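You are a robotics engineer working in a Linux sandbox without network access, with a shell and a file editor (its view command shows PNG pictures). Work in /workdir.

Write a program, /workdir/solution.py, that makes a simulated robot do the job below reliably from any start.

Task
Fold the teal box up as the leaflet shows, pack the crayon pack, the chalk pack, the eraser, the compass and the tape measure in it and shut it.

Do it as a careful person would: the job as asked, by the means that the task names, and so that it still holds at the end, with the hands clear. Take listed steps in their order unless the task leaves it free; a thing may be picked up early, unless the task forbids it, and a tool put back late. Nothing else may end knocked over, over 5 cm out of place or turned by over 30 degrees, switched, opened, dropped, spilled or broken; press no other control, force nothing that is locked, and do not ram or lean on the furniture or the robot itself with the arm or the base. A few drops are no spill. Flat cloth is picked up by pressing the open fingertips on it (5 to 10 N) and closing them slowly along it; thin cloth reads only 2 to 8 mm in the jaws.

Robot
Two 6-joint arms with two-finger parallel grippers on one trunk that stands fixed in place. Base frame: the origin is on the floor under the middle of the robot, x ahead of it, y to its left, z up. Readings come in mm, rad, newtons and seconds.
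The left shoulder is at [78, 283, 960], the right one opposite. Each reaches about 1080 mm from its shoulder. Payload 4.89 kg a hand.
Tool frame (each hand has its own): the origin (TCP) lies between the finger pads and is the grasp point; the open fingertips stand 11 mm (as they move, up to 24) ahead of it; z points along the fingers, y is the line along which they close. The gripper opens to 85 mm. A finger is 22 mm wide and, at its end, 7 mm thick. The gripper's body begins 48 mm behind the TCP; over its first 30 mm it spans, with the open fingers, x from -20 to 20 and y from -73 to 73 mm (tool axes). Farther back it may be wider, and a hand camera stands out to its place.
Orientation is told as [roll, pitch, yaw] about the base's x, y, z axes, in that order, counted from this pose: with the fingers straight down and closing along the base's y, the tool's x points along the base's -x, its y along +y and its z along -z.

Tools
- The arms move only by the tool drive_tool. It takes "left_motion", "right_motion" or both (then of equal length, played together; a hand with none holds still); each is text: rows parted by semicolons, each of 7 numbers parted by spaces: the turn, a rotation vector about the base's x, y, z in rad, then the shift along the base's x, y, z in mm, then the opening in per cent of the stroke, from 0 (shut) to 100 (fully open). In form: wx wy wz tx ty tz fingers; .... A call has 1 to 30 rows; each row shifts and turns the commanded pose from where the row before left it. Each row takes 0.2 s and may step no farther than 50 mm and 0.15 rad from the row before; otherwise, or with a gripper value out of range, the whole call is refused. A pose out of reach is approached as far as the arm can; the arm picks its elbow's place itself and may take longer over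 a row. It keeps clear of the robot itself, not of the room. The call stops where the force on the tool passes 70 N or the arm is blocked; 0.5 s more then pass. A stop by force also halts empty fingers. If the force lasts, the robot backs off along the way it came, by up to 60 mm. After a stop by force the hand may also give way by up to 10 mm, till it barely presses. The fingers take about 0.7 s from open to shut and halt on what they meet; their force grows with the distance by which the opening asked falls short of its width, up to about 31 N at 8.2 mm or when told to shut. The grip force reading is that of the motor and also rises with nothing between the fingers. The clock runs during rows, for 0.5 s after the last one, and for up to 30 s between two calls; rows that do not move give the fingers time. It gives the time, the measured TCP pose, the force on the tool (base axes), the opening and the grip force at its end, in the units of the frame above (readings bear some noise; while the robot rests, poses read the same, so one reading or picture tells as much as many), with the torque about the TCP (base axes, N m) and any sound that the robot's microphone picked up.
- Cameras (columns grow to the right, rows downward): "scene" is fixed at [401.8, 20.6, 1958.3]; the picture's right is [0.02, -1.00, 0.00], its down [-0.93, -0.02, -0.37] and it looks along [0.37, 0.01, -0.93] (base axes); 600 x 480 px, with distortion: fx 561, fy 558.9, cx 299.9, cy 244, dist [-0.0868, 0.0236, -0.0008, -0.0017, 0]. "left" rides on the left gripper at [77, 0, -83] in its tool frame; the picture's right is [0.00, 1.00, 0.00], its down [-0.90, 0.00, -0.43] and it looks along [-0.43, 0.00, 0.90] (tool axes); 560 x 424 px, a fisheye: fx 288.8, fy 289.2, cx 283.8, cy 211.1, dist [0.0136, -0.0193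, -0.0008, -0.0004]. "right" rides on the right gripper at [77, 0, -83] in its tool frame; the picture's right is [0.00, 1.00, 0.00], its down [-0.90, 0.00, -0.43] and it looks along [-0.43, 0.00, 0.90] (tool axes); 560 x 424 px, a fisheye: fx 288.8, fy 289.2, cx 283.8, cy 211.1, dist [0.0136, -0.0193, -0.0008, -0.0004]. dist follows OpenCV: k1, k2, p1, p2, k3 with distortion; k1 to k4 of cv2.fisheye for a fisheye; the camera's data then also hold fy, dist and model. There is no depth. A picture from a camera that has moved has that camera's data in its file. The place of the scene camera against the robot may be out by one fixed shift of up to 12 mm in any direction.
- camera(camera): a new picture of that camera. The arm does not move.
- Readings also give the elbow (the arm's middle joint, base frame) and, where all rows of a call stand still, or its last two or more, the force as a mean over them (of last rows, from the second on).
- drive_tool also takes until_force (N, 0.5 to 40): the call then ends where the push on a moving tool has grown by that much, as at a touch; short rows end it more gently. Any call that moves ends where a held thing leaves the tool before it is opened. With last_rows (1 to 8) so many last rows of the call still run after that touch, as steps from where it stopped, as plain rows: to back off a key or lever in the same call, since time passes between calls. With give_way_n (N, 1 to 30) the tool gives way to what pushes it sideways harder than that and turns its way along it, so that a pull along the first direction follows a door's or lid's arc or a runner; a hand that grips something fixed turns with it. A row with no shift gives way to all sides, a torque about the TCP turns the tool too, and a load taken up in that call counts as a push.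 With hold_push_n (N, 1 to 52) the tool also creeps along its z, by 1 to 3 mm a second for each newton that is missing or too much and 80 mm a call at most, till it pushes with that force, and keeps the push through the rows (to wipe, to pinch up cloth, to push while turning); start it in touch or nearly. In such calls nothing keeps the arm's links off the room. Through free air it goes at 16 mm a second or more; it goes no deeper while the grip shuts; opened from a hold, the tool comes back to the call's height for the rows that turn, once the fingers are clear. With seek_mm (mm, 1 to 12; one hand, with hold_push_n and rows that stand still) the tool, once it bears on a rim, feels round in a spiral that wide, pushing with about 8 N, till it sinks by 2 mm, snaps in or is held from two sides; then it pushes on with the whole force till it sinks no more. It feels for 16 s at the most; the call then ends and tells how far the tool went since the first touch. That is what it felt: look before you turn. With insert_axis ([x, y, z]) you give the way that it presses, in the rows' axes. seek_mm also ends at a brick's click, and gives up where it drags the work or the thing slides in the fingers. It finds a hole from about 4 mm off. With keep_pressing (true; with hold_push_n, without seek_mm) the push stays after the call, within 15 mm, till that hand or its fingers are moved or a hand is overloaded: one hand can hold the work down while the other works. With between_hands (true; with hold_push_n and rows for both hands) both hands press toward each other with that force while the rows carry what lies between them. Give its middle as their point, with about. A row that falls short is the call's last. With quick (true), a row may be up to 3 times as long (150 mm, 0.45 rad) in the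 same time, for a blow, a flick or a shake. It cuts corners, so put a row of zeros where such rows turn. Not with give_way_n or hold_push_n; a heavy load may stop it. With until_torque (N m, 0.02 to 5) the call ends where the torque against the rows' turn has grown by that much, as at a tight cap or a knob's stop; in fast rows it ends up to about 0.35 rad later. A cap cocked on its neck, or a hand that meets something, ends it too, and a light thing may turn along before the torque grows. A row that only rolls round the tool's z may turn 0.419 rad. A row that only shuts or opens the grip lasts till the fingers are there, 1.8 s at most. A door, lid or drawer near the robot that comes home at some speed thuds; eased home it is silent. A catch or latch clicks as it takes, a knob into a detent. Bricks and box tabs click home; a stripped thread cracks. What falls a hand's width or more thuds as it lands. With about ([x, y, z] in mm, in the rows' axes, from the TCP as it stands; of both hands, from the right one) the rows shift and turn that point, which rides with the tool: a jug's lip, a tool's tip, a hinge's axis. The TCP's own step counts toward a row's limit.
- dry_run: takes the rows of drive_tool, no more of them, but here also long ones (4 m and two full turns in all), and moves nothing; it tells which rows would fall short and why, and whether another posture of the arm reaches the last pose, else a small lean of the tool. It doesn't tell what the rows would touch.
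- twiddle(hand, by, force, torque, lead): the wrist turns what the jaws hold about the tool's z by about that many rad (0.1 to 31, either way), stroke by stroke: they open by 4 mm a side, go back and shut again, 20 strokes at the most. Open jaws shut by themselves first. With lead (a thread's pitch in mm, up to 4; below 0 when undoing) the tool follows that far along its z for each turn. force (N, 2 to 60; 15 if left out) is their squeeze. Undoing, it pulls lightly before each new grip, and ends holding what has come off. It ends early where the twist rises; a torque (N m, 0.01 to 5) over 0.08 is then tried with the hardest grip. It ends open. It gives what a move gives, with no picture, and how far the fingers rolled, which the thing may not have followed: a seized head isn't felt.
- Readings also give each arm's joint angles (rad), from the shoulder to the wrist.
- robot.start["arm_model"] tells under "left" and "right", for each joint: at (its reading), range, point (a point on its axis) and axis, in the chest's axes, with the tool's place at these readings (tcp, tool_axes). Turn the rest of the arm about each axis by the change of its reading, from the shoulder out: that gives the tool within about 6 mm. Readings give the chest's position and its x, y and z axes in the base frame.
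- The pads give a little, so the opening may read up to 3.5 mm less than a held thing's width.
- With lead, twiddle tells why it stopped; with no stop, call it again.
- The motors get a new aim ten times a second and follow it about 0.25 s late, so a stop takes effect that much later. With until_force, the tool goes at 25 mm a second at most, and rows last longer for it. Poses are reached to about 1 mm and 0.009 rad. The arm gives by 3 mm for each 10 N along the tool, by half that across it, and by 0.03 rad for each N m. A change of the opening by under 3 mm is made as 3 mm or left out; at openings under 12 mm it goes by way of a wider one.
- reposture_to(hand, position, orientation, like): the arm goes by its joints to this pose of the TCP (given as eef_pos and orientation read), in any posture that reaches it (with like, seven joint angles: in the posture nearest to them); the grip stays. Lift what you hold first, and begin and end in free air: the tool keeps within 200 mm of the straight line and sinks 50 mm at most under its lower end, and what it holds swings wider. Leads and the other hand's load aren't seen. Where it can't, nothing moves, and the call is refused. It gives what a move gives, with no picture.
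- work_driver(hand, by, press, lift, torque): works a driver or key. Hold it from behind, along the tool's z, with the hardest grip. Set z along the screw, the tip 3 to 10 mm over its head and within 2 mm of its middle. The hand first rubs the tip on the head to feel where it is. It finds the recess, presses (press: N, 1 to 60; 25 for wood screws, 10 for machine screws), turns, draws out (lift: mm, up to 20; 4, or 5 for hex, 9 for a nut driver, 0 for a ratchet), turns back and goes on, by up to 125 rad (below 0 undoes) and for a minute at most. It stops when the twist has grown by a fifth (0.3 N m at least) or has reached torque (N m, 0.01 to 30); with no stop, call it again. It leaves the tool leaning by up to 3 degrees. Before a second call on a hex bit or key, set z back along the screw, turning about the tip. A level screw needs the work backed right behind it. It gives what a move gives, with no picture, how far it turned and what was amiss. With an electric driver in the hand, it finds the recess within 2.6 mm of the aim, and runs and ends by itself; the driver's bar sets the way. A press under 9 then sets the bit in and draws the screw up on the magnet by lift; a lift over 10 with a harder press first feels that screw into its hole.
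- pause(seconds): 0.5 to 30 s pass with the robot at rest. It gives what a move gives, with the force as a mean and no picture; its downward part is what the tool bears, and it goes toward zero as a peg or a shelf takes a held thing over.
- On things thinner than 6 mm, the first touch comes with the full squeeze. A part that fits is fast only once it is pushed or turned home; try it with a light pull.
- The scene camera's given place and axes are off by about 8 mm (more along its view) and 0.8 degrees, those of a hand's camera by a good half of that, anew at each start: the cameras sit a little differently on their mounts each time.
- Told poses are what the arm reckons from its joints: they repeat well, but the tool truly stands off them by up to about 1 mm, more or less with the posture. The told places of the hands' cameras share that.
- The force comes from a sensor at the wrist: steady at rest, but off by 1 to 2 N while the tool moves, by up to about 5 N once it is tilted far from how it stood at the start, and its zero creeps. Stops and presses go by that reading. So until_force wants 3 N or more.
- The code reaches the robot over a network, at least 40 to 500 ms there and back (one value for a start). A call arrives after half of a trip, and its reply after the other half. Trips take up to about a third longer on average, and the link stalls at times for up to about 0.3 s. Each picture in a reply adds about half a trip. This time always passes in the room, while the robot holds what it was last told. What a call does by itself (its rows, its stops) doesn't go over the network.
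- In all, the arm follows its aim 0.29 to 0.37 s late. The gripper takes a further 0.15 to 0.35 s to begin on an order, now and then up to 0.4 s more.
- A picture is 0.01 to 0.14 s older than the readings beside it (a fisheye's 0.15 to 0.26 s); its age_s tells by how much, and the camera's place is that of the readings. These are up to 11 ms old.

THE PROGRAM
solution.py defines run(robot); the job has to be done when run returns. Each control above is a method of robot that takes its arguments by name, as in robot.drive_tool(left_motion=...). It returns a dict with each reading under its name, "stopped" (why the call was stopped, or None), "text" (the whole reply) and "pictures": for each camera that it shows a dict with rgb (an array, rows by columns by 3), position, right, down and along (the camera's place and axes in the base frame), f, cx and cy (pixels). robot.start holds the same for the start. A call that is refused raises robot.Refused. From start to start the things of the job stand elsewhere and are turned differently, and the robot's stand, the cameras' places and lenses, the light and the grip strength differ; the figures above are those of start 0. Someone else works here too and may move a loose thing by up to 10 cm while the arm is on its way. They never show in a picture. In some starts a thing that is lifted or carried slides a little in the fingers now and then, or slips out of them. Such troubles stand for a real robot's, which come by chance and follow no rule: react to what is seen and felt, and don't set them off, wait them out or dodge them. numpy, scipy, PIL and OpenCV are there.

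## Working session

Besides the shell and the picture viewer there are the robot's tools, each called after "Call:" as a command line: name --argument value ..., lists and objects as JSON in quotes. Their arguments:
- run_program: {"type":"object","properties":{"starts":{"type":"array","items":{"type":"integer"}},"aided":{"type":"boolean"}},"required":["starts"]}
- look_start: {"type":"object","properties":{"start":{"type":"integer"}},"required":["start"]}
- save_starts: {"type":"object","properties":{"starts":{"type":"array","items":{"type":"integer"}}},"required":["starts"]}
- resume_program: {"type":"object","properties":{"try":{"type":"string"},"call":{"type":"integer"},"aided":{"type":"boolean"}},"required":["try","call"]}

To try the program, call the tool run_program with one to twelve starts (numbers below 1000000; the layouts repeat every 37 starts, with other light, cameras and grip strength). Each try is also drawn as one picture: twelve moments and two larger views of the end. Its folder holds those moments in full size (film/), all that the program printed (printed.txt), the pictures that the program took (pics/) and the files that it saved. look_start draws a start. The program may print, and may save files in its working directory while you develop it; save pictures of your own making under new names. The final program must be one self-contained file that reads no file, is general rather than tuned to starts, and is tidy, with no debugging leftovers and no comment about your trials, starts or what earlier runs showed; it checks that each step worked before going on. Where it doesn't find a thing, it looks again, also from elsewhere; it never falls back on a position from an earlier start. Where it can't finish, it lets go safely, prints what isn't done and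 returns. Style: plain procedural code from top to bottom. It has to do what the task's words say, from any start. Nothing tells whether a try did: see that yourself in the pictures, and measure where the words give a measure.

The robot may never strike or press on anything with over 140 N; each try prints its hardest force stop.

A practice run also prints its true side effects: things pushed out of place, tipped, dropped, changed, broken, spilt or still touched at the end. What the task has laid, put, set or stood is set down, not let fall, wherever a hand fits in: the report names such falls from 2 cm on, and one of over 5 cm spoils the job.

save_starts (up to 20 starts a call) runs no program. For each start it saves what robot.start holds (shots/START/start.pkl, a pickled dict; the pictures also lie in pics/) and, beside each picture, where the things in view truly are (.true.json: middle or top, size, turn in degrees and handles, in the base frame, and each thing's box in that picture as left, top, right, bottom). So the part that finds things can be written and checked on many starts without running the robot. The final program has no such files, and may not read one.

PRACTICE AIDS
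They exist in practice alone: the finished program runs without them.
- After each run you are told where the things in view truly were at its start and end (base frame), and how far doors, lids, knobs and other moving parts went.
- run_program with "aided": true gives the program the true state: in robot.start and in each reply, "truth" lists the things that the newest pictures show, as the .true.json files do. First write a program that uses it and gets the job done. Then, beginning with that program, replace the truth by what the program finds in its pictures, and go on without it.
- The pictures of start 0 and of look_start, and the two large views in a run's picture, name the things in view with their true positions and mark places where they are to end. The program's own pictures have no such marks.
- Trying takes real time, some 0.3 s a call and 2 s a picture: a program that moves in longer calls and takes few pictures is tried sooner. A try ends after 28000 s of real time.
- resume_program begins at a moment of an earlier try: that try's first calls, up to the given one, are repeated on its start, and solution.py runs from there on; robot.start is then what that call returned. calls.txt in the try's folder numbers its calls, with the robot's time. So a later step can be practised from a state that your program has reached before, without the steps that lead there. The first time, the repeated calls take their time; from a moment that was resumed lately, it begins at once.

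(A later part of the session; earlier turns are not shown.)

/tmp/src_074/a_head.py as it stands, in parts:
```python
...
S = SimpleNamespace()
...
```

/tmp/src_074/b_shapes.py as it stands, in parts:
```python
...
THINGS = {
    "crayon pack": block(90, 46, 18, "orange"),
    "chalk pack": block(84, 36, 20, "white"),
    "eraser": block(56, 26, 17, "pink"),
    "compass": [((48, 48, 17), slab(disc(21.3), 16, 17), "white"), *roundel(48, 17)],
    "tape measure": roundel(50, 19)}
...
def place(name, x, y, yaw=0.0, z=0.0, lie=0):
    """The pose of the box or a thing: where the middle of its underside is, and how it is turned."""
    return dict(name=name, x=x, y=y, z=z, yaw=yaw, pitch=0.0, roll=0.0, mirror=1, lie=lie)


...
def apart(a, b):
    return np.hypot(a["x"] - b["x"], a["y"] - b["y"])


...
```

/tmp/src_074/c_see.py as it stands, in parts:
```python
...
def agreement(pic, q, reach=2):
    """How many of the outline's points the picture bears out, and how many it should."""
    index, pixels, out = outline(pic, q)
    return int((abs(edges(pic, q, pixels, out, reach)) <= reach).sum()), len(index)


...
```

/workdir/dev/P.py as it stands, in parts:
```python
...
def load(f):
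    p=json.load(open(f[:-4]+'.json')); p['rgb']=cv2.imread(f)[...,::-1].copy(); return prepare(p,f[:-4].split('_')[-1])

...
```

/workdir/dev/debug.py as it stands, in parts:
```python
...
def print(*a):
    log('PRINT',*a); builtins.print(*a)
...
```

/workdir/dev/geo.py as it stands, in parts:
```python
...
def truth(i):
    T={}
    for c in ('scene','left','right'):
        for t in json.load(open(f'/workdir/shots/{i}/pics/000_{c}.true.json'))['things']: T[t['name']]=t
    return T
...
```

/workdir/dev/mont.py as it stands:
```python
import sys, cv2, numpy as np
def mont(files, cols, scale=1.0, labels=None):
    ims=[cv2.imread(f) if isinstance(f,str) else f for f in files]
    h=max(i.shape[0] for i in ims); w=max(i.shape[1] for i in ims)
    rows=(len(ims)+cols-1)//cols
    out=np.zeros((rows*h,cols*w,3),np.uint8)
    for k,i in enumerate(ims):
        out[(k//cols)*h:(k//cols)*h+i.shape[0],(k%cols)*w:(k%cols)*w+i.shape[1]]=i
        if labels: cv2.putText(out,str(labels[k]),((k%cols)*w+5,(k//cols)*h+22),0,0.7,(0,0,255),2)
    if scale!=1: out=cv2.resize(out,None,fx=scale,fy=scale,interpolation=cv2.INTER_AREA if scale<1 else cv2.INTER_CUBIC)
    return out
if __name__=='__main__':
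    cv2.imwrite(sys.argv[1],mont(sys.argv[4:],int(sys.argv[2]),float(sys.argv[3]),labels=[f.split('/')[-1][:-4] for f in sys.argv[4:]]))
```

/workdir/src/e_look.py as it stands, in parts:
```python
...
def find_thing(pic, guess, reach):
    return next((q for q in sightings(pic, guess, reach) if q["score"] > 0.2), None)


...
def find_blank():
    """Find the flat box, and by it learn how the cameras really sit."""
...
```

View /workdir/v/m110.png

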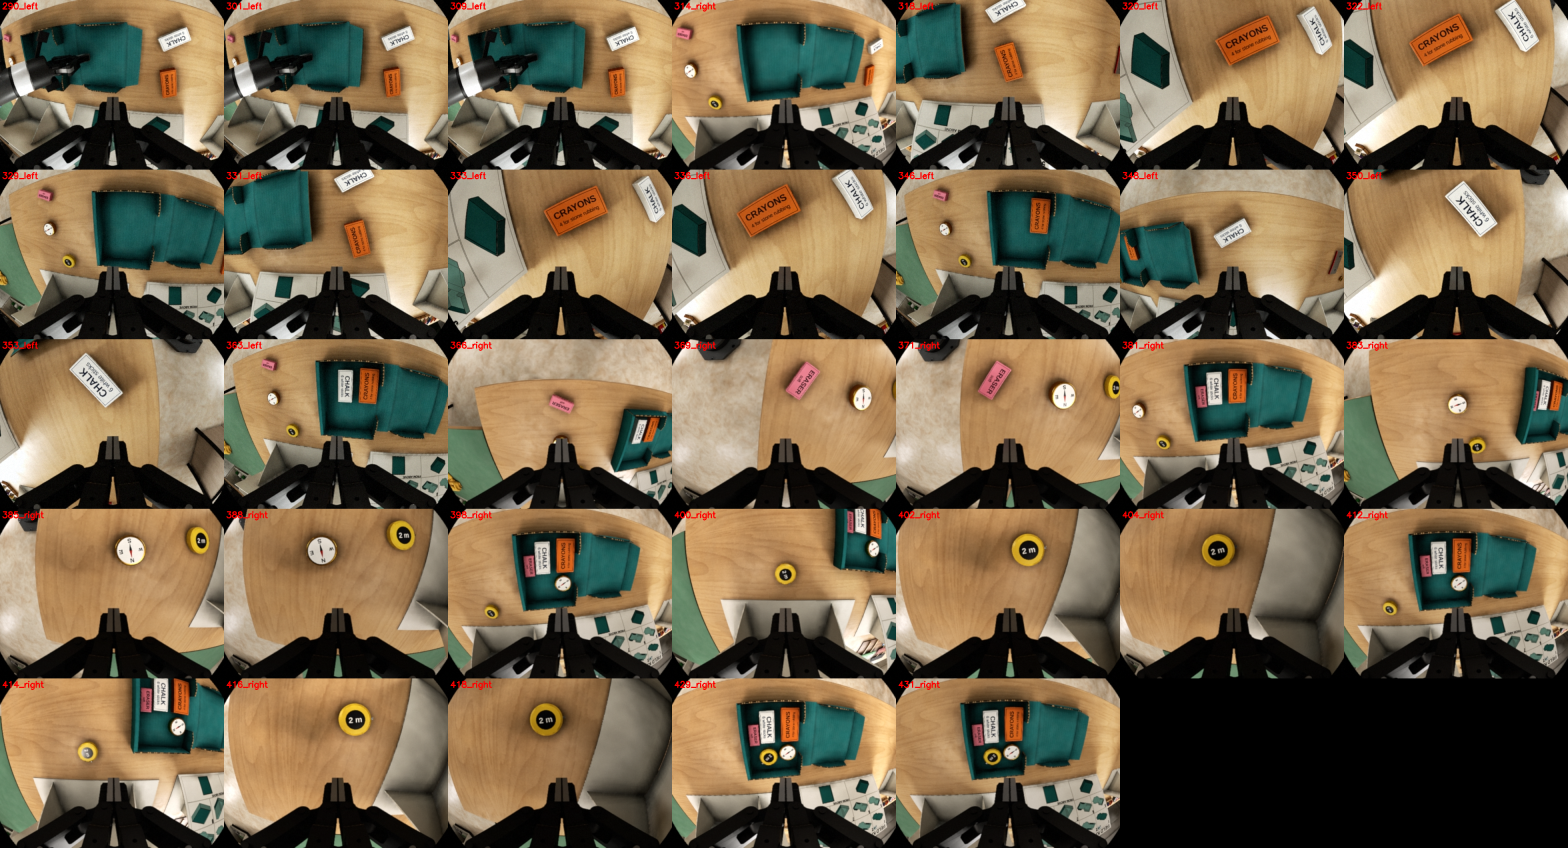

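View /workdir/v/mre.png

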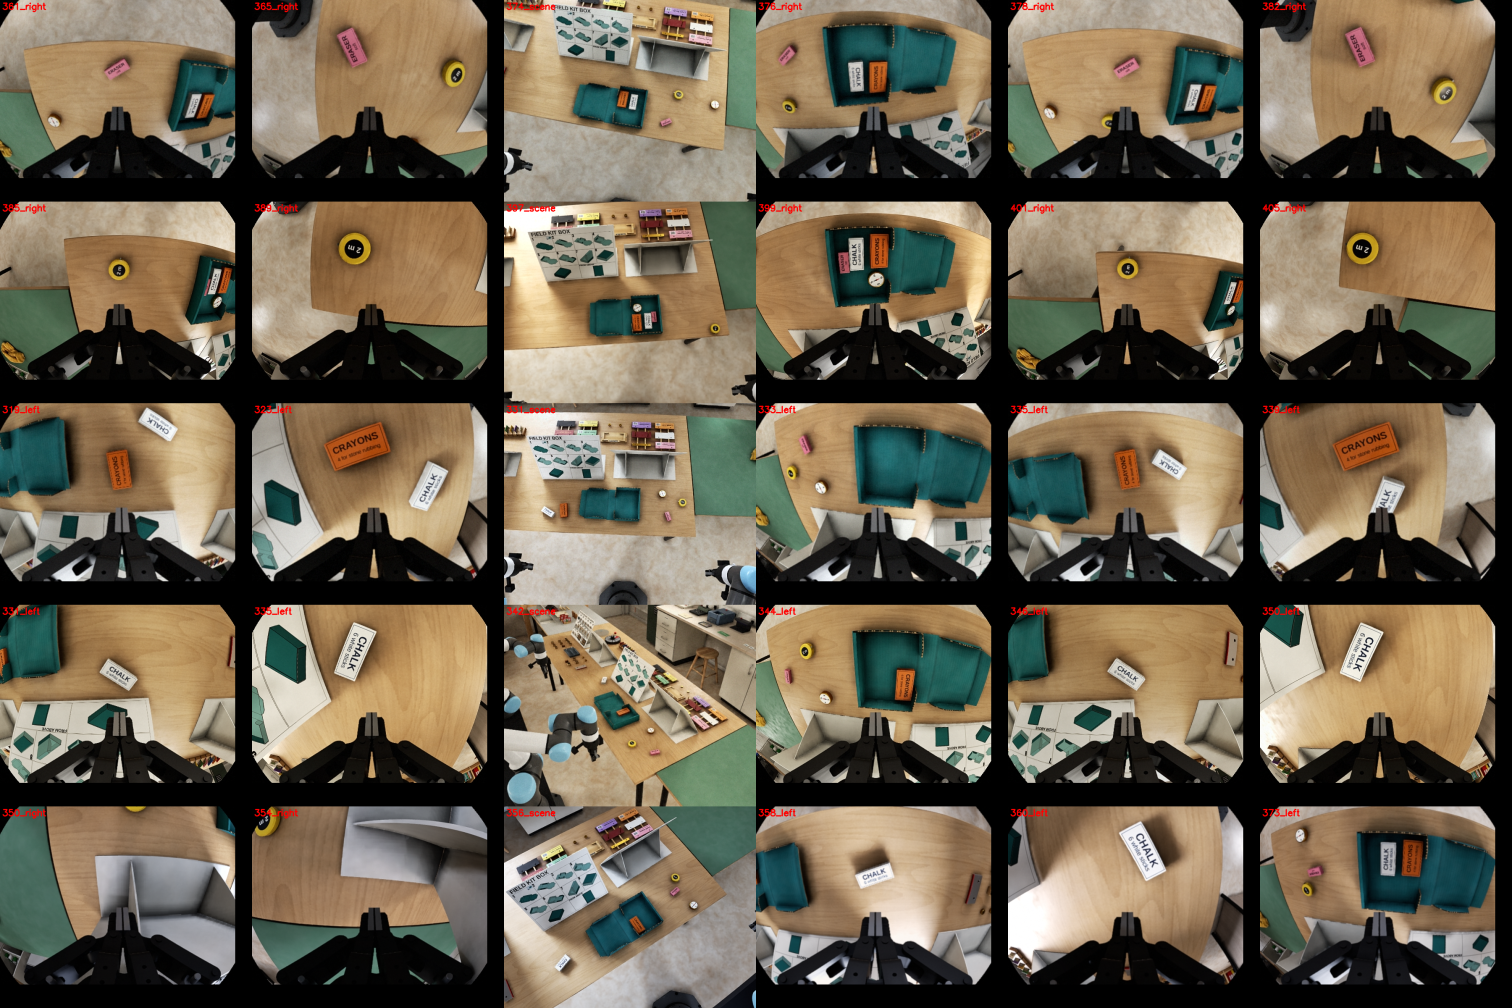

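```bash
cd /workdir/dev && cat > one.py <<'EOF'
exec(open('/workdir/dev/P.py').read())
import os
from geo import truth
cv2.setNumThreads(1)
ds=sorted(glob.glob('/workdir/runs/07[67]_*'),key=lambda d:'113' not in d)[int(sys.argv[1])::2]
out={}
for d in ds:
    fs=[f for f in sorted(glob.glob(d+'/pics/*.png')) if not os.path.basename(f).startswith('000')][:9]
    it=iter(fs); snap=lambda c: load(next(it)); view=lambda *a,**k: load(next(it)); park=aside=settle=lambda *a,**k: None
    S.things=dict.fromkeys(THINGS); S.box=place('box',0,0); find_blank()
    out[d]=dict(fs=fs,mounts=S.mounts,box=S.box)
    T=truth(int(d.split('start')[1])%37)
    for n,q in dict(S.things).items():
        c=T[n]['centre']; e=q and np.hypot(q['x']-c[0],q['y']-c[1])
        if q is None or e>12:
            print(d[-12:],n,e)
            S.things=dict.fromkeys(THINGS)
            for i in (0,1,5):
                pic=load(fs[i])
                for y in (-460,0,460):
                    f=find_thing(pic,place(n,790,y),240)
                    if f: print('   ',i,y,round(f['x']),round(f['y']),round(f['score'],2),agreement(pic,f),round(apart(f,S.box)))
pickle.dump(out,open(f'first_b{sys.argv[1]}.pkl','wb'))
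EOF
export OMP_NUM_THREADS=1 OPENBLAS_NUM_THREADS=1; python one.py 0 & python one.py 1; wait
```

```text
077_start113 chalk pack 847.4384491679172
    0 -460 642 -378 0.4 (16, 48) 301
    0 460 759 391 0.36 (34, 36) 512
    1 -460 646 -381 0.38 (8, 38) 301
    1 460 963 338 0.29 (12, 28) 488
    5 -460 983 -427 0.47 (19, 28) 359
    5 460 968 345 0.25 (11, 28) 496
```

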